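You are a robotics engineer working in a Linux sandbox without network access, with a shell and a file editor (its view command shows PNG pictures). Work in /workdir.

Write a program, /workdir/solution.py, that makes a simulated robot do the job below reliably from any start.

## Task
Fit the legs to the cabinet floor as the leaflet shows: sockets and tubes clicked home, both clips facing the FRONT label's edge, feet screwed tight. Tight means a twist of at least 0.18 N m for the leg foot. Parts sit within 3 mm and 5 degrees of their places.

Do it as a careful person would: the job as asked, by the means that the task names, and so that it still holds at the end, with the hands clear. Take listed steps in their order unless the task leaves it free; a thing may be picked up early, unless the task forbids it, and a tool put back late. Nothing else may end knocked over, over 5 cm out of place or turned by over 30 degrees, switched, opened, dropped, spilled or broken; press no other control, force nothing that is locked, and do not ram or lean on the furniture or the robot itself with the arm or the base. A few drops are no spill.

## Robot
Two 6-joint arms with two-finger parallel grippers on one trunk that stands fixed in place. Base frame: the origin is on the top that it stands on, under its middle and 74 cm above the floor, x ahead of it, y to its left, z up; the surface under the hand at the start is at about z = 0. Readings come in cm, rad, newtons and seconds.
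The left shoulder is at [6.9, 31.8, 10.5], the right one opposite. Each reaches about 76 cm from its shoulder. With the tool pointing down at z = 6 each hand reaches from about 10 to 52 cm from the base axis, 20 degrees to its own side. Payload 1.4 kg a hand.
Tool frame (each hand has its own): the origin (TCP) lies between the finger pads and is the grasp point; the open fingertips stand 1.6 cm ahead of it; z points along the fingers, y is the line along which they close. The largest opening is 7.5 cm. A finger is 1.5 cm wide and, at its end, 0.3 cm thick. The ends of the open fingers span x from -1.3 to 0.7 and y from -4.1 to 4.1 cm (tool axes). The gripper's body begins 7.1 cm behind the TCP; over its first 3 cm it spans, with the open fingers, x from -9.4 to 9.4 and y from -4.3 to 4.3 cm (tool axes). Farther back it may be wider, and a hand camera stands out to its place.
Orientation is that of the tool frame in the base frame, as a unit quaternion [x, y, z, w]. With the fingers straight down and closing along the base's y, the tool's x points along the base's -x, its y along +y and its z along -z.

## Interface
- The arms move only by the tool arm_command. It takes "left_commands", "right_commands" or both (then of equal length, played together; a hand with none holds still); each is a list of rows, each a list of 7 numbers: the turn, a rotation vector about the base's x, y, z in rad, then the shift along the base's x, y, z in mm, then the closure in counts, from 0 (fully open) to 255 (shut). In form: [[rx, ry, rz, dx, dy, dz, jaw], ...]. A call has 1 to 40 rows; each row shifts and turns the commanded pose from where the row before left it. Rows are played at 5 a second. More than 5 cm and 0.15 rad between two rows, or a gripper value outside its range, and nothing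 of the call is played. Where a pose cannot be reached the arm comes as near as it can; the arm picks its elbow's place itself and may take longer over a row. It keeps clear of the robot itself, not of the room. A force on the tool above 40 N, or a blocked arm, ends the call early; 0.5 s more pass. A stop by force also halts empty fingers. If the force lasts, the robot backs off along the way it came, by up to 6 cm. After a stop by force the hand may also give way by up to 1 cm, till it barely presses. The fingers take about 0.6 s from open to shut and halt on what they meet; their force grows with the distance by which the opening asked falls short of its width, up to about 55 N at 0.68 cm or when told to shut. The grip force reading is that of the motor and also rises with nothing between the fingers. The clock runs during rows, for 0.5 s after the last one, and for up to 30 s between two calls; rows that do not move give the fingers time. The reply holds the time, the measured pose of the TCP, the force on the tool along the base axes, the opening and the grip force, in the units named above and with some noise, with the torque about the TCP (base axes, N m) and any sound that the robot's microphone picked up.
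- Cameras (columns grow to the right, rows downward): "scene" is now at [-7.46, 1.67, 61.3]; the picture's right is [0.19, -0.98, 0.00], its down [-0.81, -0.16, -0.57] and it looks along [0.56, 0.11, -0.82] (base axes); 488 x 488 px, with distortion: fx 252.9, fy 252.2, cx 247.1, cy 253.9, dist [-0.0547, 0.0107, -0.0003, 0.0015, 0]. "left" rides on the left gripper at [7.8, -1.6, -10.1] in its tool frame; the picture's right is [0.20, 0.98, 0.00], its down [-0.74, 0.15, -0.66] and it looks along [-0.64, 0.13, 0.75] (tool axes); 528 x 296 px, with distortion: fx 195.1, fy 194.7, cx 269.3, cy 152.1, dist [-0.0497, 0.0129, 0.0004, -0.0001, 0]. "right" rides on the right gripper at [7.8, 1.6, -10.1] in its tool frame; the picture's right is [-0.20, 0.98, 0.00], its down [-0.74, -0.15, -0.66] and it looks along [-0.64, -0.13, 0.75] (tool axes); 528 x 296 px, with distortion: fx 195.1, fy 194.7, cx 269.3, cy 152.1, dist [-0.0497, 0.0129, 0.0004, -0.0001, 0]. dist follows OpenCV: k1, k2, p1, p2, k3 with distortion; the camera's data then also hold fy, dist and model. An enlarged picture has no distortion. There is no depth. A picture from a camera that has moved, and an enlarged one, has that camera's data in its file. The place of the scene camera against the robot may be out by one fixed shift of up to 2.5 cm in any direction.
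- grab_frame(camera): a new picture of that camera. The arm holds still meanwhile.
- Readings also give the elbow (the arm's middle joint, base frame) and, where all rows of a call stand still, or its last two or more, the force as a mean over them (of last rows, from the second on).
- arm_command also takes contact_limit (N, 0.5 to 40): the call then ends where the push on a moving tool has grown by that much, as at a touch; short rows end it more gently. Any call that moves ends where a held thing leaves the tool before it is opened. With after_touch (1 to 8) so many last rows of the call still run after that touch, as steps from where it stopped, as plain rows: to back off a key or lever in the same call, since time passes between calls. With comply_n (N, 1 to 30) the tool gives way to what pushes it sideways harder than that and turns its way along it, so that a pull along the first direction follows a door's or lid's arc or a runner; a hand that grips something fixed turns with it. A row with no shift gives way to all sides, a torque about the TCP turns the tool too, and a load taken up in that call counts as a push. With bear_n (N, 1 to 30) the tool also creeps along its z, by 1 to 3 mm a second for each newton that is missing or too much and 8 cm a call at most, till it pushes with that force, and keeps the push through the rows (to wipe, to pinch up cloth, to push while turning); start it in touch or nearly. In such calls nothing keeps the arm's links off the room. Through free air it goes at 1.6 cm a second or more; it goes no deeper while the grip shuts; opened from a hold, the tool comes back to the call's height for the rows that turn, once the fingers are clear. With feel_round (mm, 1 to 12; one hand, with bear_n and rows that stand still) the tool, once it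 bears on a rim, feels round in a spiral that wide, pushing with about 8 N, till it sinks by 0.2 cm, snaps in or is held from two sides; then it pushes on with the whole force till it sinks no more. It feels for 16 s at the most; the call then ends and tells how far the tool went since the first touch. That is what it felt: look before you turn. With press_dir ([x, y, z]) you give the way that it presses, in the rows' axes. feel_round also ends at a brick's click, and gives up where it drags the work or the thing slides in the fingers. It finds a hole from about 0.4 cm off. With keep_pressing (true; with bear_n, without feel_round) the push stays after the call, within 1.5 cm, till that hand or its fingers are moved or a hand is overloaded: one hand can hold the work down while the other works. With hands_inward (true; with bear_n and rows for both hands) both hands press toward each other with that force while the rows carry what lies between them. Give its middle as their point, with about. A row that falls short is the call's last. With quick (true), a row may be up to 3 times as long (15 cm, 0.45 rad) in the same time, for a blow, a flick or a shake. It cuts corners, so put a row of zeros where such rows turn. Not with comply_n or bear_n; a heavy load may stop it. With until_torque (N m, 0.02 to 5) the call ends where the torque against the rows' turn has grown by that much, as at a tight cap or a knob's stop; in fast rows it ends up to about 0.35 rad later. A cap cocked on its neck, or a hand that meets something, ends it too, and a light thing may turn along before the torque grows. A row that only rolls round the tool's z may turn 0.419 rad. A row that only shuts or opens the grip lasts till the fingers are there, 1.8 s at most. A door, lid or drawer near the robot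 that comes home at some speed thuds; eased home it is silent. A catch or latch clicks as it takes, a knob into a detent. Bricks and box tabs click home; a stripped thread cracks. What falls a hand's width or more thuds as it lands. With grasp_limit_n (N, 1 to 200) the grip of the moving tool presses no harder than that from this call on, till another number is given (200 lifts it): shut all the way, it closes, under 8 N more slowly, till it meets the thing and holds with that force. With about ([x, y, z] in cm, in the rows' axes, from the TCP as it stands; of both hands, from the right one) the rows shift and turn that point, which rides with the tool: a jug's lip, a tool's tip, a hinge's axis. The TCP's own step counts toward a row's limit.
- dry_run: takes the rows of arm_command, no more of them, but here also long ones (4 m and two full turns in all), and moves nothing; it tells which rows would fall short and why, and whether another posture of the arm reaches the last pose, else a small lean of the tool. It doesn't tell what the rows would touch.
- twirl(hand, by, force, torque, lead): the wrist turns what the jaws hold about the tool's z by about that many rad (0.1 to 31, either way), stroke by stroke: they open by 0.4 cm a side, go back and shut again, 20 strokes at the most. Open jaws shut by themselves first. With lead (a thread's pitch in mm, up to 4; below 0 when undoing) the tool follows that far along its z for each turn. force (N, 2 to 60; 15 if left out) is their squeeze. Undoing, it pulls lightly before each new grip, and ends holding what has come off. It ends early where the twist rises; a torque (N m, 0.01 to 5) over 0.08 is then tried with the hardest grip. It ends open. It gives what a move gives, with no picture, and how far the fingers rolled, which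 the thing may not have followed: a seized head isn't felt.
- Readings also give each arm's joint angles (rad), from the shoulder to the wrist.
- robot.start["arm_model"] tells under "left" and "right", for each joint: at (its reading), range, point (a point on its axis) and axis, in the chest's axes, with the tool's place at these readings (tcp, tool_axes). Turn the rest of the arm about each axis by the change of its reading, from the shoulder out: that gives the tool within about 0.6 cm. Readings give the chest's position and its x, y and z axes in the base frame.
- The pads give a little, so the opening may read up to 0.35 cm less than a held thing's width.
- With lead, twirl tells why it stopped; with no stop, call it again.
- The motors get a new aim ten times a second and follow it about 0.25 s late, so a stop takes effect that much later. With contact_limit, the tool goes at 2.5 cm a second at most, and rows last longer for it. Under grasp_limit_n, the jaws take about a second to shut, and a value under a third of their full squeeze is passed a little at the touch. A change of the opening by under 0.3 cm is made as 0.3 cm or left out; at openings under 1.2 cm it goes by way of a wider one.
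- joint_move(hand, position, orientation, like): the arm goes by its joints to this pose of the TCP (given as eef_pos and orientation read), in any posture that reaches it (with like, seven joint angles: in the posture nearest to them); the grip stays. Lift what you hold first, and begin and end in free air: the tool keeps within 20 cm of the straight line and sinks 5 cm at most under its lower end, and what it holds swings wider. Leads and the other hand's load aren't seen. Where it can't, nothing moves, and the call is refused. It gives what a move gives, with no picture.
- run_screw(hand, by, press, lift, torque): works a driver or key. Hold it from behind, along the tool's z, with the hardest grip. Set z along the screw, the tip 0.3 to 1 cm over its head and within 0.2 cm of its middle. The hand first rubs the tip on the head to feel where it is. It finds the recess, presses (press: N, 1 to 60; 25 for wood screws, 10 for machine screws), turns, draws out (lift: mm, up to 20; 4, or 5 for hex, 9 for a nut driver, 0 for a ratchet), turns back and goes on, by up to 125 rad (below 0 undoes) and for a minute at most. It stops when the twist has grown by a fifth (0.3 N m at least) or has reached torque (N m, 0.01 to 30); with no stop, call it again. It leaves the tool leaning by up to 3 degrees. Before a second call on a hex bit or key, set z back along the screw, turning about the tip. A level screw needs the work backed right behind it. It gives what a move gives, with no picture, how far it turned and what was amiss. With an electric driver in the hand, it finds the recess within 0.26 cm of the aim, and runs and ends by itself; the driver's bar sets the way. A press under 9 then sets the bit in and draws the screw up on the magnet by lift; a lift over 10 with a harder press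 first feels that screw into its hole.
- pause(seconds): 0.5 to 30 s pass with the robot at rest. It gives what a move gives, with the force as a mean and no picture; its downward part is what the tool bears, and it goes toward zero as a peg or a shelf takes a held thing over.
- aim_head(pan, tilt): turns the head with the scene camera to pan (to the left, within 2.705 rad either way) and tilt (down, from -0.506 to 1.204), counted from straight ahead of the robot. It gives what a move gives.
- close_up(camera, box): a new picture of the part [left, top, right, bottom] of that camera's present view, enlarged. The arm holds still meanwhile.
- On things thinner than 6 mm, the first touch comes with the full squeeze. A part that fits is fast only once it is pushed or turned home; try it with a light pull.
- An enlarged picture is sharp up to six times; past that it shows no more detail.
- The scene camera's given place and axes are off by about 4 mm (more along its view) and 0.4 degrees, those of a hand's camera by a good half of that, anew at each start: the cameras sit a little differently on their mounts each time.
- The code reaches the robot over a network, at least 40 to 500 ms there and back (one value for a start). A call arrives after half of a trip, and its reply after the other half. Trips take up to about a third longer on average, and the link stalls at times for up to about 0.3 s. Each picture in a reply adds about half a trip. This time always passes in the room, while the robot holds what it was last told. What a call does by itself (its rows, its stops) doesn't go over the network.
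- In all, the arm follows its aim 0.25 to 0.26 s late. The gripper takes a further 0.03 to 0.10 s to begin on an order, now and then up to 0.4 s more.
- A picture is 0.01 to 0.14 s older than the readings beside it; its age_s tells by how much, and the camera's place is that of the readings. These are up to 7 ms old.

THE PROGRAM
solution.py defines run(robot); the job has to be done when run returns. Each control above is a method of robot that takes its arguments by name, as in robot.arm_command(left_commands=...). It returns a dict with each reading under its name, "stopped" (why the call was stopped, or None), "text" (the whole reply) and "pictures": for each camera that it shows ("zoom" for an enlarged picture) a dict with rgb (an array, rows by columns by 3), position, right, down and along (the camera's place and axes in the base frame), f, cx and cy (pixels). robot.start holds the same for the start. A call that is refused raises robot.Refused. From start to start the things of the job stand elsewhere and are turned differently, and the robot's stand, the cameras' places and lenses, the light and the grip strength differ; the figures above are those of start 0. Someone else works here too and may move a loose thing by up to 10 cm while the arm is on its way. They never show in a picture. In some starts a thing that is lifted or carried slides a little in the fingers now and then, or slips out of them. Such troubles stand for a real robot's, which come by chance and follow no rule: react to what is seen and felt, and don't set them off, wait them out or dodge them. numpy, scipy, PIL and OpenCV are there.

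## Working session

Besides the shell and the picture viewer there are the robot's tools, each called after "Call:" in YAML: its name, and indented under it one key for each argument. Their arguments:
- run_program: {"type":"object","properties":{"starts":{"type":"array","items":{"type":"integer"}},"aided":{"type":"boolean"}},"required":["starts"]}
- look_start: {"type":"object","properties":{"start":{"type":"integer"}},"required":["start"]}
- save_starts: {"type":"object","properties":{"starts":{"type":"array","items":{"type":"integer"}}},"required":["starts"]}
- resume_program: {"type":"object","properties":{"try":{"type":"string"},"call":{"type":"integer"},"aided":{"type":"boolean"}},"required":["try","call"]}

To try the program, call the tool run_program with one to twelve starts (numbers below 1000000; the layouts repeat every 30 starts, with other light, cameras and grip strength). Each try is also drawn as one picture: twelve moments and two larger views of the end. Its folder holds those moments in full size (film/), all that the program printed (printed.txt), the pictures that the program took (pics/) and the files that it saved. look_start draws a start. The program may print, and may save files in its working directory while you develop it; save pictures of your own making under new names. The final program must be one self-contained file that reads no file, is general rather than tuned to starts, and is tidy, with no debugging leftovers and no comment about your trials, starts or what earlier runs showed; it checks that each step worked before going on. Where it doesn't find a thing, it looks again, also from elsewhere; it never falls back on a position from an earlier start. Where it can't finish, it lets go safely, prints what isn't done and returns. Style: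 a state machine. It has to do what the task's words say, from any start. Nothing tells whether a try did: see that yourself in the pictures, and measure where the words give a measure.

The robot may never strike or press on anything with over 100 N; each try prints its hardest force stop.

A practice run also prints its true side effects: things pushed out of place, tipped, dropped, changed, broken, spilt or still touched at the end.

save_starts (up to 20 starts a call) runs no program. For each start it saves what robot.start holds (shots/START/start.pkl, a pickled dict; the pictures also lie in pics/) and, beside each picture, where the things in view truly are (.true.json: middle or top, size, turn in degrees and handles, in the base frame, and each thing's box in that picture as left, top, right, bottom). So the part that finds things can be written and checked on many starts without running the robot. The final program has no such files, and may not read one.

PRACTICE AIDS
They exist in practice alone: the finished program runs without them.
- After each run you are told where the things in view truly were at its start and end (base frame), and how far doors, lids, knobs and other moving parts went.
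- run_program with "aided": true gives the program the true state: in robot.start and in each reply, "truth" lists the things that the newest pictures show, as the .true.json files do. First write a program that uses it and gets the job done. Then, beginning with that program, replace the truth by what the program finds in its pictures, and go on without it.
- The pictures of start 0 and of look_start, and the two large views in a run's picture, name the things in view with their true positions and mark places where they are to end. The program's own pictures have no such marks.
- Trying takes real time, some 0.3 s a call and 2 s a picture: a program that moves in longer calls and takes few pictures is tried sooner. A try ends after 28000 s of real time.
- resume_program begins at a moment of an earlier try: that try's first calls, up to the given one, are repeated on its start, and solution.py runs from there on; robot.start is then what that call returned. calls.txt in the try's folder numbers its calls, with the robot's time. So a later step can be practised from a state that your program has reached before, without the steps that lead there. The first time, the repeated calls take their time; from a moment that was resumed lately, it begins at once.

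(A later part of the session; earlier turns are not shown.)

```bash
cd /workdir && cat src/k_job.py
```

```text
# ---------------------------------------------------------------- the job

MOST_SETBACKS, MOST_STEPS, MOST_CARRIES, MOST_STROKES = 25, 400, 4, 24
THREAD_LEAD = 0.3 / (2 * np.pi)
RISING_TWIST, LEAST_TWIST, TIGHT_TWIST = 0.28, 0.52, 0.95
CLIP_TOLERANCE = math.radians(3)


class Job:
    """A state machine. Each state is a method that does one step, checks it, and returns the next state."""

    def __init__(self, robot):
        self.link, self.world = Link(robot), World()
        self.arms = {side: Arm(self.link, side) for side in HANDS}
        self.eyes = Eyes(self.link, self.arms, self.world)
        self.planner = Planner(self.world, self.arms)
        self.calibration = self.calibrated = self.wides = self.tiles = self.robot_in_survey = self.unseen = None
        self.arm = self.sent_to = self.seat = self.part = self.take = self.stand = self.hold = self.origin = self.goal = None
        self.setbacks = self.searches = self.carries = 0

    def run(self, state):
        for _ in range(MOST_STEPS):
            try:
                state = state()
            except Trouble as trouble:
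                state = self.retry(trouble, self.recover)
            if state is None:
                return
        self.give_up()

    def retry(self, reason, state=None):
        """Notes a setback and the pose that the hand was sent to, and returns the state to go on with."""
        print(f"Setback: {reason}")
        self.setbacks += 1
        if self.arm:
            self.arm.mishaps.append(self.sent_to)
        return self.give_up if self.setbacks >= MOST_SETBACKS else state or self.choose

    # ---- moves that several states use

    def around(self, arm):
        if self.calibrated:
            return self.planner.around(arm)
        return self.planner.around(arm, floor=10.0, margin=3.0)

    def load(self):
        """Points on the held part, in the tool's frame, with the room that they need."""
        if self.hold is None:
            return None
        points = self.hold(self.part.shape.corners[::3])
        return np.c_[points, np.full(len(points), 0.5)]

    def park(self, arm):
        if not arm.is_near(arm.rest_angles) and not arm.is_near(STOWED_ANGLES):
            arm.follow(self.around(arm).route(arm.rest_angles, arm.width, self.load() if arm is self.arm else None))

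    def stow(self, arm):
        """Folds an arm back, out of the head's sight."""
        if arm.is_near(STOWED_ANGLES):
            return
        if self.world.board:
            self.park(arm)
        else:
            arm.follow(arm.rows_through([arm.angles, Surroundings(arm).lifted(arm.angles, 10)]))
        arm.swing(RAISED_ANGLES, STOWED_ANGLES)

    def travel(self, arm, q, opening=None):
        for other in self.arms.values():
            if other is not arm:
                self.park(other)
        self.arm, self.sent_to = arm, arm.kin.forward(q)
        if arm.is_near(STOWED_ANGLES):
            arm.swing(RAISED_ANGLES)
        arm.follow(self.around(arm).route(q, opening or arm.width, self.load()), opening)

    def let_go(self, rise=HOVER):
        """Opens the hand and draws it straight up."""
        arm = self.arm
        arm.set_opening(opening_for(arm.width), rows=3)
        self.hold = None
        arm.go_straight(arm.pose.shifted(UP * rise))

    def put_down(self, tool):
        """Lowers the held part, near this pose of the tool, till it bears on something, and lets go."""
        arm = self.arm
        arm.go_straight(tool.shifted(UP * 0.8), step=1.2)
        for height in np.arange(0.4, -1.3, -0.3):
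            arm.step_to(tool.shifted(UP * height))
            if height < 0.2 and self.height_over(tool) > height + 0.25:
                break
        arm.exert(arm.angles, 0.0)
        self.let_go()

    def come_down(self, tool, within):
        """Brings the open hand over this pose, and then straight down to it."""
        arm = self.arm
        arm.go_straight(tool.shifted(UP * (HOVER - 0.8)), tool.shifted(UP * 0.6), step=1.6)
        arm.settle(tool.shifted(UP * 0.4), 2 * within, tries=2)
        if arm.settle(tool, within, tries=3) > 0.6:
            raise Trouble(f"the {arm.side} hand did not get down to the {self.seat.kind.name}")

    def close_on(self, pose):
        """Comes down on the part at this pose and grips it."""
        self.come_down(pose @ self.take.tool, 0.18)
        self.arm.grip(self.take.width)
        self.hold = self.take.tool.inv()

    def sight_site(self, point, without=None):
        """Where the hand sees the board against where it is thought to be; None if it has moved, and is known anew."""
        held = [Body(self.part.shape, self.arm.pose @ self.hold)] if self.hold else []
        site = self.eyes.site(self.arm, point, held, without)
        if site is None:
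            raise Trouble(f"the {self.arm.side} hand does not see the board where it was")
        if np.linalg.norm(site(point) - point) < 1.8:
            return site
        seen = site @ self.world.board
        self.world.board = upright([*seen.p[:2], BOARD_TOP], seen.yaw)
        return None

    def tool_at(self, target):
        """The tool's pose that has the held part at the target; a round part is not turned about its axis."""
        part = self.arm.pose @ self.hold
        if self.part.kind.round:
            target = Pose(turn_between(part.axis, target.axis) @ part.R, target.p)
        return target @ self.hold.inv()

    def height_over(self, tool):
        return (self.arm.pose.p - tool.p)[2]

    # ---- states: finding out where things are

    def find_board(self):
        wides = []
        for y in (self.world.board.p[1] if self.world.board else 0, 40, -40):
            wides.append(self.eyes.face(np.array([30, y, 0])))
            guess = guess_board(map_of(wides, BOARD_TOP))
            if guess:
                return guess
        raise Trouble("the cabinet floor is not in sight")

    def refit_board(self, guess):
        view = self.eyes.zoom("scene", guess.p, 25)
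        screens = self.eyes.robot_bodies()
        fit = Fit([view], [body.moved(guess @ self.world.board.inv()) for body in self.world.assembly()], guess, flat_slack(2, 0.05), screens)
        if fit.search(25).match < 0.55:
            raise Trouble("the cabinet floor cannot be made out")
        self.world.board = fit.motion @ guess

    def survey(self):
        for arm in self.arms.values():
            self.stow(arm)
        guess = self.find_board()
        if self.calibrated:
            self.refit_board(guess)
        else:
            self.calibration = Calibration(self.eyes, guess)
            self.calibration.solve()
            self.calibration.add("scene", self.eyes.wide["scene"])
            if not self.calibration.add("scene", self.eyes.zoom("scene", guess.p, 25)):
                raise Trouble("the cabinet floor cannot be made out")
        self.wides, self.tiles = [], []
        for y in guess.p[1] + np.array([42, 12, -18, -48]):
            self.wides.append(self.eyes.face(np.array([28, y, 0])))
            self.tiles += [(spot, self.eyes.zoom("scene", spot, 25)) for spot in grid([15, 48], [y], [2])]
        self.robot_in_survey = self.eyes.robot_bodies()
        return self.take_stock if self.calibrated else self.calibrate

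    def locate_leaflet(self):
        """Finds the leaflet; where none is seen, the room behind the board is kept clear all the same."""
        board = self.world.board
        found = (find_leaflet(self.eyes.placed("scene", self.wides[k]), board) for k in (1, 2))
        self.world.leaflet = next(filter(None, found), upright([board.p[0] + 16, board.p[1], 0]))

    def calibrate(self):
        for view in self.wides:
            self.calibration.add("scene", view, self.robot_in_survey)
        self.world.board = self.calibration.board
        self.locate_leaflet()
        for arm in self.arms.values():
            sightings = 0
            for q in self.planner.calibration_tour(arm, self.around(arm)):
                self.travel(arm, q, FULL_OPENING)
                sightings += self.calibration.add(arm.side, self.eyes.look(arm.side), [self.eyes.fingers(arm, 0.4)])
                self.world.board = self.calibration.board
            if sightings < 4:
                raise Trouble(f"the {arm.side} hand saw the cabinet floor only {sightings} times")
        self.calibrated = True
        return self.take_stock

    def take_stock(self):
        world, robot = self.world, self.robot_in_survey
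        self.locate_leaflet()
        world.holder = find_holder([self.eyes.placed("scene", view) for view in self.wides])
        tiles = [(spot, self.eyes.placed("scene", view)) for spot, view in self.tiles]
        world.parts = find_parts(tiles, world, world.assembly() + world.furniture() + robot)
        self.unseen = Unseen(world)
        self.unseen.strike(self.wides[1].pose.p, robot)
        self.searches = 0
        return self.choose

    def search(self):
        """Looks with a hand's camera where missing parts may be."""
        self.searches += 1
        arm, q = self.planner.next_outlook(self.unseen, self.arm)
        self.travel(arm, q, FULL_OPENING)
        camera = self.eyes.placed(arm.side, self.eyes.wide[arm.side]).pose
        found = self.eyes.parts(arm, self.world.missing(self.world.parts), camera.p + 32 * camera.axis)
        self.world.parts = merged(self.world, self.world.parts + found)
        self.unseen.strike(camera.p, self.eyes.robot_bodies(), camera)
        return self.choose

    def choose(self):
        world = self.world
        self.seat = seat = next((seat for seat in world.seats if seat.state != "fast"), None)
        if seat is None:
            return self.inspect
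        if seat.state == "loose":
            return self.screw if seat.kind is FOOT else self.regrip
        at_hand = [part for part in world.parts if part.kind is seat.kind]
        if world.missing(world.parts) and self.searches < (4 if at_hand else 14):
            return self.search
        if not at_hand:
            raise Trouble(f"no {seat.kind.name} is in sight")
        if self.part not in at_hand:
            self.part = self.planner.choose_part(seat)
        plan = self.planner.plan_pick(self.part, seat)
        if plan is None:
            clearing = self.planner.plan_clearing(self.part)
            if clearing is None:
                return self.shift
            self.part, self.seat, plan = clearing
        self.take, self.stand = plan
        return self.pick

    # ---- states: handling a part

    def approach(self):
        """Goes over the part and looks at it. Returns where it is seen; None if it has moved, and is known anew."""
        arm, part = self.take.arm, self.part
        self.travel(arm, arm.angles_for((part.pose @ self.take.tool).shifted(UP * HOVER)), self.take.opening)
        seen, match = self.eyes.part(arm, part)
        if match < 0.62:
            for other in self.eyes.parts(arm, [part.kind], part.middle, without=part):
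                pose, other_match = self.eyes.part(arm, other, without=part)
                if other_match > match + 0.04:
                    seen, match = pose, other_match
        if match < 0.45:
            self.world.parts.remove(part)
            raise Trouble(f"the {part.kind.name} is no longer at {part.middle.round(1)}")
        change = seen @ part.pose.inv()
        if np.linalg.norm(change(part.middle) - part.middle) < 1.6 and np.linalg.norm(rotvec(change.R)) < 0.25:
            return seen
        part.pose = seen
        return None

    def lift_part(self):
        self.world.parts.remove(self.part)
        self.origin, self.carries = self.arm.pose, 0
        self.arm.go_straight(self.origin.shifted(UP * HOVER))

    def pick(self):
        seen = self.approach()
        if seen is None:
            return self.choose
        self.close_on(seen)
        self.lift_part()
        return self.carry

    def shift(self):
        """Moves a part that lies awkwardly to a free place, and lets it fall into a better posture there."""
        self.take, goal = self.planner.plan_shift(self.part)
        arm, seen = self.take.arm, self.approach()
        if seen is None:
            return self.choose
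        self.come_down(seen @ self.take.tool, 0.3)
        arm.set_opening(0, grasp_limit_n=30)
        if arm.width < 1.0:
            raise Trouble(f"the {arm.side} hand closed beside the {self.part.kind.name}")
        self.take, self.hold, self.stand = self.take._replace(width=arm.width), self.take.tool.inv(), None
        self.lift_part()
        self.travel(arm, arm.angles_for(goal.shifted(UP * 3.0)))
        self.put_down(goal)
        return self.survey

    def carry(self):
        """Takes the held part over its seat, or over a stand where it can be taken anew."""
        arm, part, width = self.arm, self.part, self.take.width
        self.carries += 1
        if self.carries > MOST_CARRIES:
            return self.put_back
        tool = self.planner.plan_put(arm, part, self.hold, width, None if self.stand else self.seat, self.stand)
        if tool is None:
            tool, self.stand = self.planner.plan_set_down(arm, part, self.hold, width, self.seat)
        if tool is None:
            return self.put_back
        self.travel(arm, arm.angles_for(tool.shifted(UP * (3.0 if self.stand else part.kind.depth + 2))))
        return self.set_down if self.stand else self.align

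    def hold_has_changed(self):
        """Measures the hold anew, and tells whether the part has slid so far that the plan for it is void."""
        if not self.arm.holds(self.take.width):
            raise Trouble(f"the {self.part.kind.name} has left the {self.arm.side} hand")
        before, self.hold = self.hold, self.eyes.held(self.arm, self.part.kind, self.hold)
        change = self.hold @ before.inv()
        return np.linalg.norm(change.p) > 1.2 or np.linalg.norm(rotvec(change.R)) > 0.15

    def set_down(self):
        arm, part = self.arm, self.part
        if self.hold_has_changed():
            return self.carry
        site = self.eyes.site(arm, self.stand.p, [Body(part.shape, arm.pose @ self.hold)])
        usable = site and np.linalg.norm(site(self.stand.p) - self.stand.p) < 1.5
        tool = self.tool_at(site @ self.stand if usable else self.stand)
        self.put_down(tool)
        part.pose, self.stand = self.stand, None
        self.world.parts.append(part)
        return self.choose

    def put_back(self):
        """Lets a part that cannot be placed as it is held down where it came from."""
        lowest = (self.origin @ self.hold)(self.part.shape.corners)[:, 2].min()
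        tool = self.origin.shifted(UP * (self.world.level(self.origin.p) - lowest))
        self.travel(self.arm, self.arm.angles_for(tool.shifted(UP * 3.0)))
        self.put_down(tool)
        return self.survey

    def align(self):
        """Brings the held part over its seat, by what the hand's camera sees of both."""
        arm, kind = self.arm, self.part.kind
        for _ in range(4):
            home = self.world.board @ self.seat.home
            site = None if self.hold_has_changed() else self.sight_site(home(UP * kind.depth))
            if site is None:
                return self.carry
            self.goal = self.tool_at(site @ home)
            error = self.goal @ arm.pose.inv()
            near = np.linalg.norm((self.goal.p - arm.pose.p)[:2]) < 0.5 and np.linalg.norm(rotvec(error.R)) < 0.04
            arm.go_straight(self.goal.shifted(UP * (kind.depth + 0.9)), step=1.0)
            if near:
                return self.insert
        raise Trouble(f"the {kind.name} could not be brought over its seat")

    def enter(self, goal):
        """Lowers the held part in small steps, each mending the last one's error; tells whether it found the way in."""
        arm, kind = self.arm, self.part.kind
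        way_in = min(1.0, kind.depth - kind.loose)
        inside = goal.shifted(UP * (kind.depth - way_in))
        arm.step_to(goal.shifted(UP * (kind.depth + 0.5)))
        for _ in range(4):
            arm.step_to(goal.shifted(UP * (kind.depth + 0.2)))
            if np.linalg.norm((arm.pose.p - goal.p)[:2]) < 0.13:
                break
        for share in (0.2, 0.6, 1.0):
            level = goal.shifted(UP * (kind.depth - share * way_in))
            arm.step_to(level)
            if self.height_over(level) > 0.3:
                break
        if self.height_over(inside) > 0.45 * way_in:
            arm.bear([arm.angles_for(inside)] * 2, 4.0)
        return self.height_over(inside) <= 0.45 * way_in

    def slide_down(self):
        """Slides a part that has found the way in down to where it rests, wiggling it if it sticks."""
        arm, rest = self.arm, self.goal.shifted(UP * (self.part.kind.loose - 0.1))
        if self.height_over(rest) > 0.38:
            arm.bear(arm.straight_path(rest, step=0.7), 2.0)
        for radius, push in ((0.2, 5.0), (0.4, 8.0)):
            if self.height_over(rest) > 0.38:
                circle = [rest.shifted(radius * turn_about(UP, angle) @ AHEAD) for angle in np.arange(0, 7, 0.7)]
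                arm.bear([arm.angles_for(pose) for pose in circle + [rest]], push)
        return self.height_over(rest) <= 0.38

    def insert(self):
        arm, seat, kind = self.arm, self.seat, self.part.kind
        self.link.sounds.clear()
        asides = [np.zeros(3)] + [0.33 * turn_about(UP, angle) @ AHEAD for angle in np.radians([0, 180, 60, 240, 120, 300])]
        self.goal = next(filter(self.enter, map(self.goal.shifted, asides)), None)
        if self.goal is None or not self.slide_down() or not arm.holds(self.take.width):
            raise Trouble(f"{seat} did not go in")
        seat.state = "loose"
        if kind is CLIP:
            return self.set_clip
        if kind is not FOOT and press_costs(arm, self.goal[None], spare=0.04)[0] < NO_WAY:
            return self.press
        arm.exert(arm.angles, 0.0)
        self.let_go()
        return self.choose

    def regrip(self):
        """Takes a part anew where it sits, to push it home or to turn it."""
        seat = self.seat
        self.part = Part(seat.kind, self.world.board @ seat.pose)
        self.take = self.planner.plan_regrip(seat, self.part.pose)
        arm = self.take.arm
        self.travel(arm, arm.angles_for((self.part.pose @ self.take.tool).shifted(UP * HOVER)), self.take.opening)
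        site = self.sight_site(self.part.middle, without=seat)
        if site is None:
            return self.regrip
        height, yaw, match = self.sight_seated(site)
        home = site @ self.world.board @ seat.home
        self.close_on(home @ upright(UP * height, yaw))
        self.goal = home @ self.take.tool
        self.link.sounds.clear()
        return self.set_clip if seat.kind is CLIP else self.press

    def sight_seated(self, site):
        seat, arm = self.seat, self.arm
        middle = (site @ self.world.board @ seat.pose)(seat.kind.shape.middle)
        view = self.eyes.zoom(arm.side, middle, seat.kind.shape.radius + 1.5)
        height, yaw, match = self.eyes.seated(view, seat, site, [self.eyes.fingers(arm)])
        if match < 0.4:
            seat.state = "empty"
            raise Trouble(f"{seat} is not in its seat")
        return height, yaw, match

    def press(self):
        """Pushes a socket or a tube down, harder and harder, till it clicks."""
        arm, q = self.arm, self.arm.angles_for(self.goal)
        for force in PRESS_FORCES:
            if self.link.heard_snap() or arm.exert(q, force)["stopped"]:
                break
        arm.exert(q, 0.0)
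        self.let_go()
        if not self.link.heard_snap():
            return self.retry(f"{self.seat} did not click")
        self.seat.state = "fast"
        return self.choose

    def set_clip(self):
        """Seats the clip on the tube's collar, facing the front, and looks at it."""
        arm, seat = self.arm, self.seat
        arm.bear(arm.straight_path(self.goal), 6.0)
        arm.exert(arm.angles, 0.0)
        self.let_go(CLIP.depth + 1.5)
        site = self.sight_site((self.world.board @ seat.home).p, without=seat) or Pose()
        height, seat.yaw, _ = self.sight_seated(site)
        if abs(seat.yaw) < CLIP_TOLERANCE and height < 0.2:
            seat.state = "fast"
        return self.choose

    def screw(self):
        """Turns a foot down, stroke by stroke, till it stops; tightens it, and looks whether it is down."""
        seat = self.seat
        arm, lean, first, last = self.planner.plan_strokes(seat)
        centre = (self.world.board @ seat.home)(UP * FOOT.grips[0].height)
        start = Pose(tool_turn(first, lean), centre)
        self.travel(arm, self.around(arm).lifted(arm.angles_for(start.shifted(UP * FOOT.loose)), 4.0), FULL_OPENING)
        site = self.sight_site(centre, without=seat)
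        if site is None:
            return self.screw
        tight = self.turn_down(site @ start, first - last, self.sight_seated(site)[0])
        arm.set_opening(FULL_OPENING, rows=2)
        arm.follow(arm.rows_through([arm.angles, self.around(arm).lifted(arm.angles, 4.0)], step=2.0))
        if self.sight_seated(self.sight_site(centre, without=seat) or Pose())[0] > 0.17 or not tight:
            return self.retry(f"{seat} is not tight yet")
        seat.state = "fast"
        return self.choose

    def turn_down(self, start, sweep, height):
        """Turns a foot that stands so high clockwise, in strokes that begin at start; tells whether it came to a stop.
        The strokes are quick while the foot is surely free, and then feel for its stop.
        Each shows where the foot's axis truly is, since the hand turns about it."""
        arm, turned = self.arm, 0.0

        def stroke(end, sink, step):
            shares = eased(math.ceil(abs(end - turned) / step + 2))
            tools = Pose(turn_about(-UP, turned + shares * (end - turned)) @ start.R,
                         start.p + np.outer(np.maximum(height - shares * sink, 0), UP))
            return [arm.angles_for(tools[k]) for k in range(len(shares))]

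        self.come_down(start.shifted(UP * height), 0.4)
        for _ in range(MOST_STROKES):
            sink = THREAD_LEAD * (sweep - turned)
            free = height - sink > 0.12
            arm.grip(FOOT.grips[0].width, 22)
            gripped, pace = arm.pose, dict(quick=True) if free else dict(until_torque=0.35)
            stopped = arm.bear(stroke(sweep, sink, 0.26 if free else 0.135), 3.0, **pace)["stopped"]
            if (stopped or arm.read("moment")[2] > RISING_TWIST) and self.tighten():
                return True
            reached = sweep / 2 + wrap(-Pose(arm.pose.R @ start.R.T).yaw - sweep / 2)
            if not stopped and reached - turned > 1.5:
                start.p[:2] += np.clip(0.8 * (turning_point(gripped, arm.pose) - start.p[:2]), -0.35, 0.35)
            height, turned = height - THREAD_LEAD * (reached - turned), reached
            arm.set_opening(FULL_OPENING, rows=2)
            if height < -0.45:
                break
            back = 0.0 if sweep - turned < 0.6 else turned
            arm.follow(stroke(back, 0.0, 0.26), quick=True)
            turned = back
        return False

    def tighten(self):
        """Twists the foot with the hardest grip, and tells whether it held against the twist."""
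        arm = self.arm
        arm.grip(FOOT.grips[0].width)
        for _ in range(5):
            arm.exert(arm.angles, 6.0, TIGHT_TWIST)
            if not RISING_TWIST < arm.read("moment")[2] < LEAST_TWIST:
                break
        tight = arm.read("moment")[2] >= LEAST_TWIST
        arm.exert(arm.angles, 0.0)
        return tight

    # ---- states: ending and mending

    def inspect(self):
        """With the hands clear, looks at each leg's foot and clip."""
        world = self.world
        for arm in self.arms.values():
            self.park(arm)
        self.refit_board(self.find_board())
        robot = self.eyes.robot_bodies()
        for leg, hole in enumerate(world.board(HOLES)):
            view = self.eyes.zoom("scene", hole + UP * 6, 8)
            site = Fit([view], world.assembly(), Pose(None, hole), LOCAL_SLACK, robot).search(15).motion
            for seat in world.seats:
                if seat.leg == leg and seat.kind in (CLIP, FOOT):
                    height, seat.yaw, match = self.eyes.seated(view, seat, site, robot)
                    if match > 0.45 and (height > 0.3 or abs(seat.yaw) > 1.5 * CLIP_TOLERANCE):
                        seat.state = "loose"
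        if any(seat.state != "fast" for seat in world.seats):
            return self.choose
        print("Done: all four legs are fitted.")
        return None

    def recover(self):
        """Gets the hand clear after a setback. A part that is still held is carried on; else everything is looked at anew."""
        arm = self.arm
        if arm is None:
            return self.survey
        if self.hold and arm.holds(self.take.width) and self.seat.state == "empty":
            arm.follow(arm.rows_through([arm.angles, self.around(arm).lifted(arm.angles, self.part.kind.depth + 2)], step=2.0))
            return self.carry
        self.hold = None
        if not arm.is_near(STOWED_ANGLES):
            arm.set_opening(max(arm.width, self.take.opening if self.take else 0), rows=2)
            arm.follow(arm.rows_through([arm.angles, self.around(arm).lifted(arm.angles, HOVER)], step=2.0))
        return self.survey

    def give_up(self):
        try:
            if self.hold and self.seat.state == "empty" and self.arm.holds(self.take.width):
                self.put_back()
            if self.arm and self.arm.jaw > 250:
                self.let_go()
            for arm in self.arms.values() if self.world.board else ():
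                self.park(arm)
        except Trouble as trouble:
            print(f"The hands could not be cleared: {trouble}")
        print("Not done: " + ", ".join(str(seat) for seat in self.world.seats if seat.state != "fast") + ".")
```

```bash
cd /workdir && cat src/f_arm.py src/e_parts.py
```

```text
# ---------------------------------------------------------------- driving the arms

JOINT_STIFFNESS = np.array([80.0, 80, 80, 10, 10, 10])
JOINT_DRAG, MOST_LAG = np.array([5, 19, 15, 14, 11, 13]) * 1e-3, 0.06
RAISED_ANGLES, STOWED_ANGLES = np.array([[0, -0.4, 1.5, 0.8, 0, 0], [0, -0.8, 1.3, 0.4, 0, 0]])
FULL_OPENING, FULL_GRIP = 7.5, 200


class Link:
    """The robot, with its newest readings and the sounds that it has heard."""

    def __init__(self, robot):
        self.robot, self.readings, self.sounds = robot, dict(robot.start), []

    def call(self, control, **arguments):
        try:
            reply = getattr(self.robot, control)(**arguments)
        except self.robot.Refused as refusal:
            raise Trouble(f"{control} was refused: {refusal}") from refusal
        self.readings.update(reply)
        self.sounds += [line for line in reply["text"].splitlines() if line.startswith("heard")]
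        return reply

    def picture(self, camera, box=None):
        if box is None:
            return View(self.call("grab_frame", camera=camera)["pictures"][camera])
        return View(self.call("close_up", camera=camera, box=[float(b) for b in box])["pictures"]["zoom"])

    def heard_snap(self):
        return any("snap" in sound or "click" in sound for sound in self.sounds)


def eased(count):
    """Shares of a way for so many rows, slow at both ends."""
    speed = np.minimum(np.minimum(np.arange(count) + 0.7, np.arange(count)[::-1] + 0.5), 2.5)
    return np.cumsum(speed) / speed.sum()


class Arm:
    """One arm with soft, sticky joints. Its angles and poses are the true ones: the readings plus learnt offsets."""

    def __init__(self, link, side):
        self.link, self.side = link, side
        start = link.robot.start
        self.kin = Kinematics(start["arm_model"][side], start["chest position"])
        self.rest_angles = np.array([1.05 * np.sign(self.kin.base[1]), 0.1, 1.1, 1.25, 0, 0])
        self.offsets, self.mount, self.mount_error = np.zeros(6), Pose(), Pose()
        self.drag = np.array([-JOINT_DRAG, JOINT_DRAG])
        self.jaw = 255 * max(0.0, 1 - self.width / FULL_OPENING)
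        self.aim, self.mishaps = None, []

    def read(self, name):
        return self.link.readings[f"{self.side}_{name}"]

    @property
    def motor_angles(self):
        return self.kin.from_reading(self.read("joint angles"))

    @property
    def angles(self):
        return self.motor_angles + self.offsets

    @property
    def pose(self):
        return self.kin.forward(self.angles)

    @property
    def width(self):
        return self.read("width")

    def is_near(self, q):
        return np.abs(self.angles - q).max() < 0.2

    def misgivings(self, tools):
        """For each tool pose, about how often a step has failed in a pose like it."""
        count = np.zeros(len(tools.p))
        for mishap in self.mishaps:
            aside = np.linalg.norm((tools.p - mishap.p)[:, :2], axis=1)
            turned = np.linalg.norm(tools.R - mishap.R, axis=(1, 2))
            count += np.exp(-(aside / 3) ** 2 - (turned / 0.4) ** 2)
        return count

    def solve(self, R, p):
        """Joint angles for poses, and the room that is left to their limits."""
        return self.kin.inverse(R, p, self.offsets)

    def angles_for(self, pose, lean=0.08):
        """Joint angles for a pose; the tool leans outward by up to so much where it does not reach otherwise."""
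        across = np.cross(unit((pose.p - self.kin.base) * [1, 1, 0]), UP)
        leans = np.linspace(0, lean, 17)
        q, room = self.solve(turn_about(across, leans) @ pose.R, np.tile(pose.p, (len(leans), 1)))
        if room.max() < -0.02:
            raise Trouble(f"the {self.side} hand cannot reach {pose.p.round(1)}")
        return q[np.argmax(room >= min(0.01, room.max()))]

    def move_joints(self, q):
        pose = self.kin.forward(q)
        reply = self.link.call("joint_move", hand=self.side, position=pose.p.tolist(), like=self.kin.to_reading(q),
                               orientation=Rotation.from_matrix(pose.R).as_quat().tolist())
        self.aim = None if reply["stopped"] else q
        return reply

    def swing(self, *postures):
        """Goes by the joints from posture to posture, where straight rows would turn the arm round."""
        for q in postures:
            self.move_joints(q)
        self.play([self.known_aim()])
        if not self.is_near(postures[-1]):
            raise Trouble(f"the {self.side} arm did not reach its posture")

    def known_aim(self):
        """The motor angles that the arm is told to hold. After a stop they are set anew, to where it is."""
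        if self.aim is None:
            here = np.clip(self.motor_angles, self.kin.low + 0.005, self.kin.high - 0.005)
            self.move_joints(here)
            self.aim = here
        return self.aim

    def play(self, aims, jaws=None, **options):
        """Sends motor angles, one set for each row, and returns the last reply."""
        rows, last, longest = [], self.kin.forward(self.known_aim()), 3 if options.get("quick") else 1
        for aim, jaw in zip(aims, [self.jaw] * len(aims) if jaws is None else jaws):
            self.aim, self.jaw = np.clip(aim, self.kin.low + 0.002, self.kin.high - 0.002), jaw
            pose = self.kin.forward(self.aim)
            step = np.r_[rotvec(pose.R @ last.R.T), 10 * (pose.p - last.p)]
            pieces = max(1, math.ceil(max(np.linalg.norm(step[:3]) / 0.147, np.linalg.norm(step[3:]) / 49) / longest))
            rows += [[*(step / pieces).tolist(), float(round(jaw))]] * pieces
            last = pose
        for first in range(0, len(rows), 40):
            reply = self.link.call("arm_command", **{f"{self.side}_commands": rows[first:first + 40]}, **options)
            if reply["stopped"] or "out of reach" in reply["text"]:
                self.aim = None
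                break
        return reply

    def aims_along(self, path):
        """Motor aims that lead each joint by its drag, so that the arm truly follows the path.
        In a single step, a joint that has lagged by more than that keeps its longer lead."""
        lead, aims = self.known_aim() - self.motor_angles, []
        lagged = np.clip(lead, -3 * JOINT_DRAG, 3 * JOINT_DRAG) * (len(path) == 1)
        drag = np.minimum(self.drag[0], lagged), np.maximum(self.drag[1], lagged)
        for step, q in zip(np.diff(np.vstack([self.angles, path]), axis=0), path):
            lead = np.clip(np.clip(lead, *drag) + 14 * step, *drag)
            aims.append(q - self.offsets + lead)
        return aims

    def follow(self, path, opening=None, **options):
        """Takes the arm along a path of joint angles through free air."""
        before, aims = self.angles, self.aims_along(path)
        if opening is not None:
            self.jaw = jaw_for(opening)
        reply = self.play(aims + aims[-1:], **options)
        if reply["stopped"] or not self.is_near(path[-1]):
            self.aim = None
            raise Trouble(f"the {self.side} arm was stopped: {reply['stopped'] or 'something is in its way'}")
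        if self.aim is None or len(path) > 1 and np.abs(self.aim - self.motor_angles).max() > MOST_LAG:
            self.aim = None
        else:
            ending = np.vstack([before, path])[-4:]
            self.learn_drag(ending[-1] - ending[0], before)

    def learn_drag(self, last_way, before):
        lag = self.aim - self.motor_angles
        for joint in np.nonzero((np.abs(last_way) > 0.004) & (np.abs(self.angles - before) > 0.003))[0]:
            side, usual = int(last_way[joint] > 0), JOINT_DRAG[joint] * np.sign(last_way[joint])
            seen = np.clip(lag[joint], usual - JOINT_DRAG[joint] * 0.7, usual + JOINT_DRAG[joint] * 0.7)
            self.drag[side, joint] += 0.25 * (seen - self.drag[side, joint])

    def straight_path(self, *goals, step=2.0):
        """Joint angles, one set for each row, along straight lines from the tool's pose through the goals."""
        path = []
        for start, goal in zip([self.pose, *goals], goals):
            length = max(np.linalg.norm(goal.p - start.p) / step, np.linalg.norm(rotvec(goal.R @ start.R.T)) / 0.12)
            path += [self.angles_for(start.toward(goal, share), 0.25) for share in eased(math.ceil(length + 1.2))]
        return path

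    def go_straight(self, *goals, step=2.0):
        self.follow(self.straight_path(*goals, step=step))

    def rows_through(self, corners, step=4.2):
        """Joint angles, one set for each row, along straight joint moves from corner to corner."""
        fine = np.vstack([np.linspace(a, b, 8, endpoint=False) for a, b in zip(corners, corners[1:])] + [corners[-1]])
        tools = self.kin.forward(fine)
        turns = np.linalg.norm(rotvec(tools.R[1:] @ tools.R[:-1].swapaxes(1, 2)), axis=1)
        rows = np.r_[0, np.cumsum(np.maximum(np.linalg.norm(np.diff(tools.p, axis=0), axis=1) / step, turns / 0.135) + 1e-6)]
        at = eased(math.ceil(rows[-1] + 2.2)) * rows[-1]
        return np.array([np.interp(at, rows, joint) for joint in fine.T]).T

    def settle(self, goal, within, tries=4):
        """Nudges the sticky joints till the tool is at the goal, and returns how far off it is."""
        target = self.angles_for(goal)
        for _ in range(tries):
            if np.linalg.norm(goal.p - self.pose.p) < within and np.abs(target - self.angles).max() < 0.02:
                break
            self.step_to(goal)
        return np.linalg.norm(goal.p - self.pose.p)

    def step_to(self, goal):
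        """Makes one small step to the goal, with as few of the joints moved as will do."""
        error = self.angles_for(goal) - self.angles
        weighted = self.kin.jacobian(self.angles) * np.array([1, 1, 1, 6, 6, 6])[:, None]
        step, free = np.zeros(6), np.abs(error) > min(0.002, np.abs(error).max() / 2)
        step[free] = np.linalg.lstsq(weighted[:, free], weighted @ error, rcond=None)[0]
        self.follow([self.angles + step])

    def strain(self, push, twist=0.0):
        """How far the aims must lie beyond the joints to push down (N) and to twist clockwise (N m)."""
        return -self.kin.jacobian(self.angles)[[2, 5]].T @ [push / 100, twist] / JOINT_STIFFNESS

    def bear(self, path, push, **options):
        """Follows a path in touch with something, pushing down on it."""
        strain = self.strain(push)
        aims = [aim + strain for aim in self.aims_along(path)]
        return self.play(aims + aims[-1:], **options)

    def exert(self, q, push, twist=0.0):
        aim = q - self.offsets + self.strain(push, twist)
        return self.play([(self.known_aim() + aim) / 2, aim, aim])

    def set_opening(self, width, rows=1, **options):
        return self.play([self.known_aim()] * rows, np.linspace(self.jaw, jaw_for(width), rows + 1)[1:], **options)

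    def grip(self, width, force=FULL_GRIP):
        self.set_opening(0, grasp_limit_n=force)
        if not self.holds(width):
            raise Trouble(f"the {self.side} hand closed to {self.width} cm, not to {width} cm")

    def holds(self, width):
        return self.jaw > 250 and abs(self.width - width + 0.05) < 0.45


def jaw_for(opening):
    return 255 * float(np.clip(1 - opening / FULL_OPENING, 0, 1))

# ---------------------------------------------------------------- the things of the job

BOARD_TOP = 2.0
HOLES = np.array([[8.0, 14.5, 0], [-7.5, 14.5, 0], [8.0, -14.5, 0], [-7.5, -14.5, 0]])
FRONT_LABEL = ((-12.3, -5.5), (-9.3, 5.5))
BOARD_BOX = ((-13, -20, -1.8), (13, 20, 0))
BOARD = Shape(blocks=[box_corners(*BOARD_BOX)], circles=[(hole, 1.77) for hole in HOLES],
              lines=[((-13, -20, 0), (-13, 20, 0)), *flat_lines((0, -5), (4, 5), 0.03), *flat_lines(*FRONT_LABEL, 0.03)],
              creases=[(a, b) for a, b in box_lines(*BOARD_BOX) if b[0] > 0])
BOARD_PRINT = Shape(blocks=[box_corners((-14.3, -21.3, -2), (14.3, 21.3, -1.7)), box_corners((-0.3, -5.3, 0), (4.3, 5.3, 0.05)),
                            box_corners((-12.6, -5.8, 0), (-9, 5.8, 0.05))])

HOLDER_TOP, HOLDER_HOLE_FLOOR = 2.2, 1.0
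HOLDER_HOLES = grid([-4.5, 4.5], [-4.5, 4.5], [0.0])
HOLDER = Shape(blocks=[box_corners((-7, -7, -HOLDER_TOP), (7, 7, 0))], lines=flat_lines((-7, -7), (7, 7), 0),
               circles=[(hole, 1.36) for hole in HOLDER_HOLES])

SHEET = Pose(turn(LEFT * (0.5 - np.pi / 2)), UP * 0.2)
LEAFLET = Shape(blocks=[np.vstack([SHEET(grid([0, 30.1], [-21, 21], [0])), grid([0, 19.3], [-21, 21], [0])])],
                lines=SHEET(np.array(flat_lines((0, -21), (30.1, 21), 0.02) + flat_lines((2.05, -19.4), (10.95, -5.7), 0.02))))

PLATE, NECK = ((3.3, -2.6, 0), (3.7, 2.6, 1.8)), ((2.0, -0.8, 0.3), (3.4, 0.8, 1.5))
PLATE_LINES, NECK_LINES = bevelled_lines(*PLATE, 0.09), bevelled_lines(*NECK, 0.09)


class Grip(NamedTuple):
    """Where a part can be taken: at a height on its axis, or aside of it across a flat face; ahead: nearer the fingertips."""
    height: float
    width: float
    cost: float = 0.0
    aside: float = 0.0
    ahead: float = 0.0


class Kind:
    """A kind of part. Its frame stands on its axis at its lower end.
    tone: its brightness against the table's.
    rests: the turns, in degrees, that bring it into its other resting postures.
    home: its height over the board when fitted. depth: how far it goes in. loose: how much of that is left to push or screw."""

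    def __init__(self, name, shape, legs, tone, grips, rests, home, depth, loose):
        self.name, self.shape, self.legs, self.tone, self.grips = name, shape, legs, tone, grips
        self.home, self.depth, self.loose, self.round = home, depth, loose, not shape.blocks
        self.postures = [self.resting(turn(np.radians(rest))) for rest in [(0, 0, 0), *rests]]

    def resting(self, R):
        middle = R @ (UP * self.shape.middle[2])
        return Pose(R, [-middle[0], -middle[1], -(self.shape.corners @ R[2]).min()])

    def has_yaw(self, pose):
        return not self.round or abs(pose.axis[2]) < 0.99


SOCKET = Kind("socket", Shape([(0, 0), (1.5, 0), (1.7, 0.2), (1.7, 0.9), (2.9, 0.9), (2.9, 1.18), (2.8, 1.29), (2.3, 1.29),
                               (2.15, 1.5), (2.15, 3.7), (1.93, 3.7), (1.75, 3.52), (1.75, 1.2), (0, 1.2)]),
              legs=(0, 1, 2, 3), tone=(0.15, 0.62), grips=(Grip(3.6, 4.3), Grip(1.05, 5.8, 1.5)), rests=((0, 106.7, 0), (0, 180, 0)),
              home=-0.9, depth=0.9, loose=0.25)
TUBE = Kind("tube", Shape([(0, 0), (1.5, 0), (1.7, 0.2), (1.7, 4.0), (2.1, 4.0), (2.1, 4.4), (1.7, 4.4), (1.7, 8.65),
                           (1.55, 8.8), (1.36, 8.8), (1.22, 8.65), (1.22, 3.0), (0, 3.0)]),
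            legs=(0, 1, 2, 3), tone=(0.45, 1.25), rests=((0, 84, 0), (0, 180, 0)),
            grips=(Grip(7.0, 3.4), Grip(6.6, 3.4, 0.5, ahead=0.7), Grip(2.0, 3.4, 0.8), Grip(2.0, 3.4, 1.2, ahead=0.7)),
            home=0.35, depth=2.45, loose=0.25)
CLIP = Kind("clip", Shape([(1.9, 0), (2.19, 0), (2.19, 1.8), (1.9, 1.8), (1.75, 1.65), (1.75, 0.15)],
                          [PLATE_LINES.reshape(-1, 3), NECK_LINES.reshape(-1, 3)],
                          [*PLATE_LINES, *(line for line in NECK_LINES if line[0, 0] != line[1, 0])]),
            legs=(1, 3), tone=(0.7, 2.6), rests=((0, 90, 0), (89.9, 5.3, -5.3)),
            grips=(Grip(2.2, 4.38), Grip(0.9, 4.38, 1.5), Grip(2.2, 5.89, 0.1, aside=0.755), Grip(0.9, 5.89, 1.5, aside=0.755)),
            home=4.75, depth=4.4, loose=0.0)
FOOT = Kind("foot", Shape([(0, 0), (0.88, 0), (1.19, 0.31), (1.19, 2.6), (1.65, 2.6), (1.65, 3.1), (2.6, 3.1), (2.6, 4.5),
                           (2.5, 4.6), (2.0, 4.6), (2.0, 4.45), (0, 4.45)]),
            legs=(0, 1, 2, 3), tone=(0.25, 0.85), rests=((0, 63.2, 0), (0, 180, 0)),
            grips=(Grip(3.9, 5.2), Grip(4.5, 5.2, 1.0), Grip(2.7, 5.2, 1.5), Grip(0.8, 2.38, 1.0)),
            home=6.55, depth=2.6, loose=0.9)
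KINDS = (SOCKET, TUBE, CLIP, FOOT)


class Part(Body):
    """A part that is not fitted yet, and how well it matched the picture that showed it."""

    def __init__(self, kind, pose, score=0.0):
        super().__init__(kind.shape, pose)
        self.kind, self.score = kind, score


class Seat:
    """The place of one part on one leg. Its state is "empty", "loose" or "fast"."""

    def __init__(self, kind, leg):
        self.kind, self.leg, self.state, self.yaw = kind, leg, "empty", 0.0
        self.home = upright(HOLES[leg] + UP * kind.home, np.pi)

    @property
    def pose(self):
        """Where its part is or is to be put, in the board's frame."""
        return self.home @ upright(UP * self.kind.loose * (self.state != "fast"), self.yaw * (self.state == "loose"))

    def __str__(self):
        x, y = HOLES[self.leg, :2]
        return f"the {'front' if x < 0 else 'back'} {'left' if y > 0 else 'right'} {self.kind.name}"


class World:
    """What is known to be on the table."""

    def __init__(self):
        self.board = self.leaflet = self.holder = None
        self.parts = []
        self.seats = [Seat(kind, leg) for kind in KINDS for leg in kind.legs]

    def assembly(self, without=None):
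        """The board with all that sits in its seats."""
        filled = [seat for seat in self.seats if seat.state != "empty" and seat is not without]
        return [Body(BOARD, self.board)] + [Body(seat.kind.shape, self.board @ seat.pose) for seat in filled]

    def furniture(self):
        return [Body(shape, pose) for shape, pose in ((LEAFLET, self.leaflet), (HOLDER, self.holder)) if pose]

    def bodies(self, without=None):
        return self.assembly(without) + self.furniture() + [part for part in self.parts if part is not without]

    def missing(self, parts):
        """The kinds of which more are needed than there are among these parts."""
        needed = [seat.kind for seat in self.seats if seat.state == "empty"]
        return [kind for kind in KINDS if needed.count(kind) > sum(part.kind is kind for part in parts)]

    def level(self, point):
        """The height of what a part would rest on at that place."""
        if (np.abs(self.board.inv()(point)[:2]) < (13, 20)).all():
            return BOARD_TOP
        if self.holder and (np.abs(self.holder.inv()(point)[:2]) < 7).all():
            in_hole = np.linalg.norm((self.holder(HOLDER_HOLES) - point)[:, :2], axis=1).min() < 1.6
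            return HOLDER_HOLE_FLOOR if in_hole else HOLDER_TOP
        return 0.0


# ---------------------------------------------------------------- the robot's own shape

FINGER = np.array([[0.75, 0, 1.65], [0.75, 0.35, 1.65], [-0.3, 0, 1.5], [-0.3, 0.35, 1.5], [-5.5, 0, -4], [-5.5, 2.6, -5.5],
                   [0.75, 2.7, -4.6], [0.75, 2.7, -7.2], [0.75, 0, -7.2], [-5.5, 0, -7.2]])
ARM_PLATE = Shape(blocks=[box_corners((-4.2, -10.5, -10.5), (4.2, 10.5, -10))])
POLE = [rod(np.zeros(3), UP * 3, 6.0), rod(UP * 2, np.array([-21.0, 0, 52]), 3.0)]
HEAD = rod(np.array([-13.0, 0, 50]), np.array([-13.0, 0, 72]), 13.0)
TRUNK_AXIS = rod(np.zeros(3), UP * 38, 1.0)


def gripper_shape(width, margin=0.0):
    grown = FINGER + margin * np.sign(FINGER - [0, 0.2, 0])
    fingers = [(grown + [0, width / 2, 0]) * [1, side, 1] for side in (-1, 1)]
    return Shape(blocks=fingers + [box_corners((-9.4, -4.3, -11), (0.8 + margin, 4.3, -6.2 + margin))])


PARKED_HAND = Shape(blocks=[box_corners((-10, -7, -14), (11, 7, 2))])


def arm_base(kin, margin=0.0):
    return [Body(ARM_PLATE, upright(kin.base)), rod(kin.base * [1, 1, 0], kin.base + UP * 3, 4.8 + margin)]


def arm_links(kin, q, margin=0.0):
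    (_, shoulder, elbow, knuckle, wrist, _), _, tool = kin.chain(q)
    ends = [(shoulder, elbow), (elbow - unit(knuckle - elbow) * 4, knuckle), (knuckle, wrist),
            (wrist - tool.axis * 3, wrist + tool.axis * 10)]
    return [rod(a, b, radius + margin) for (a, b), radius in zip(ends, (4.3, 5.5, 4.5, 5.0))]
```

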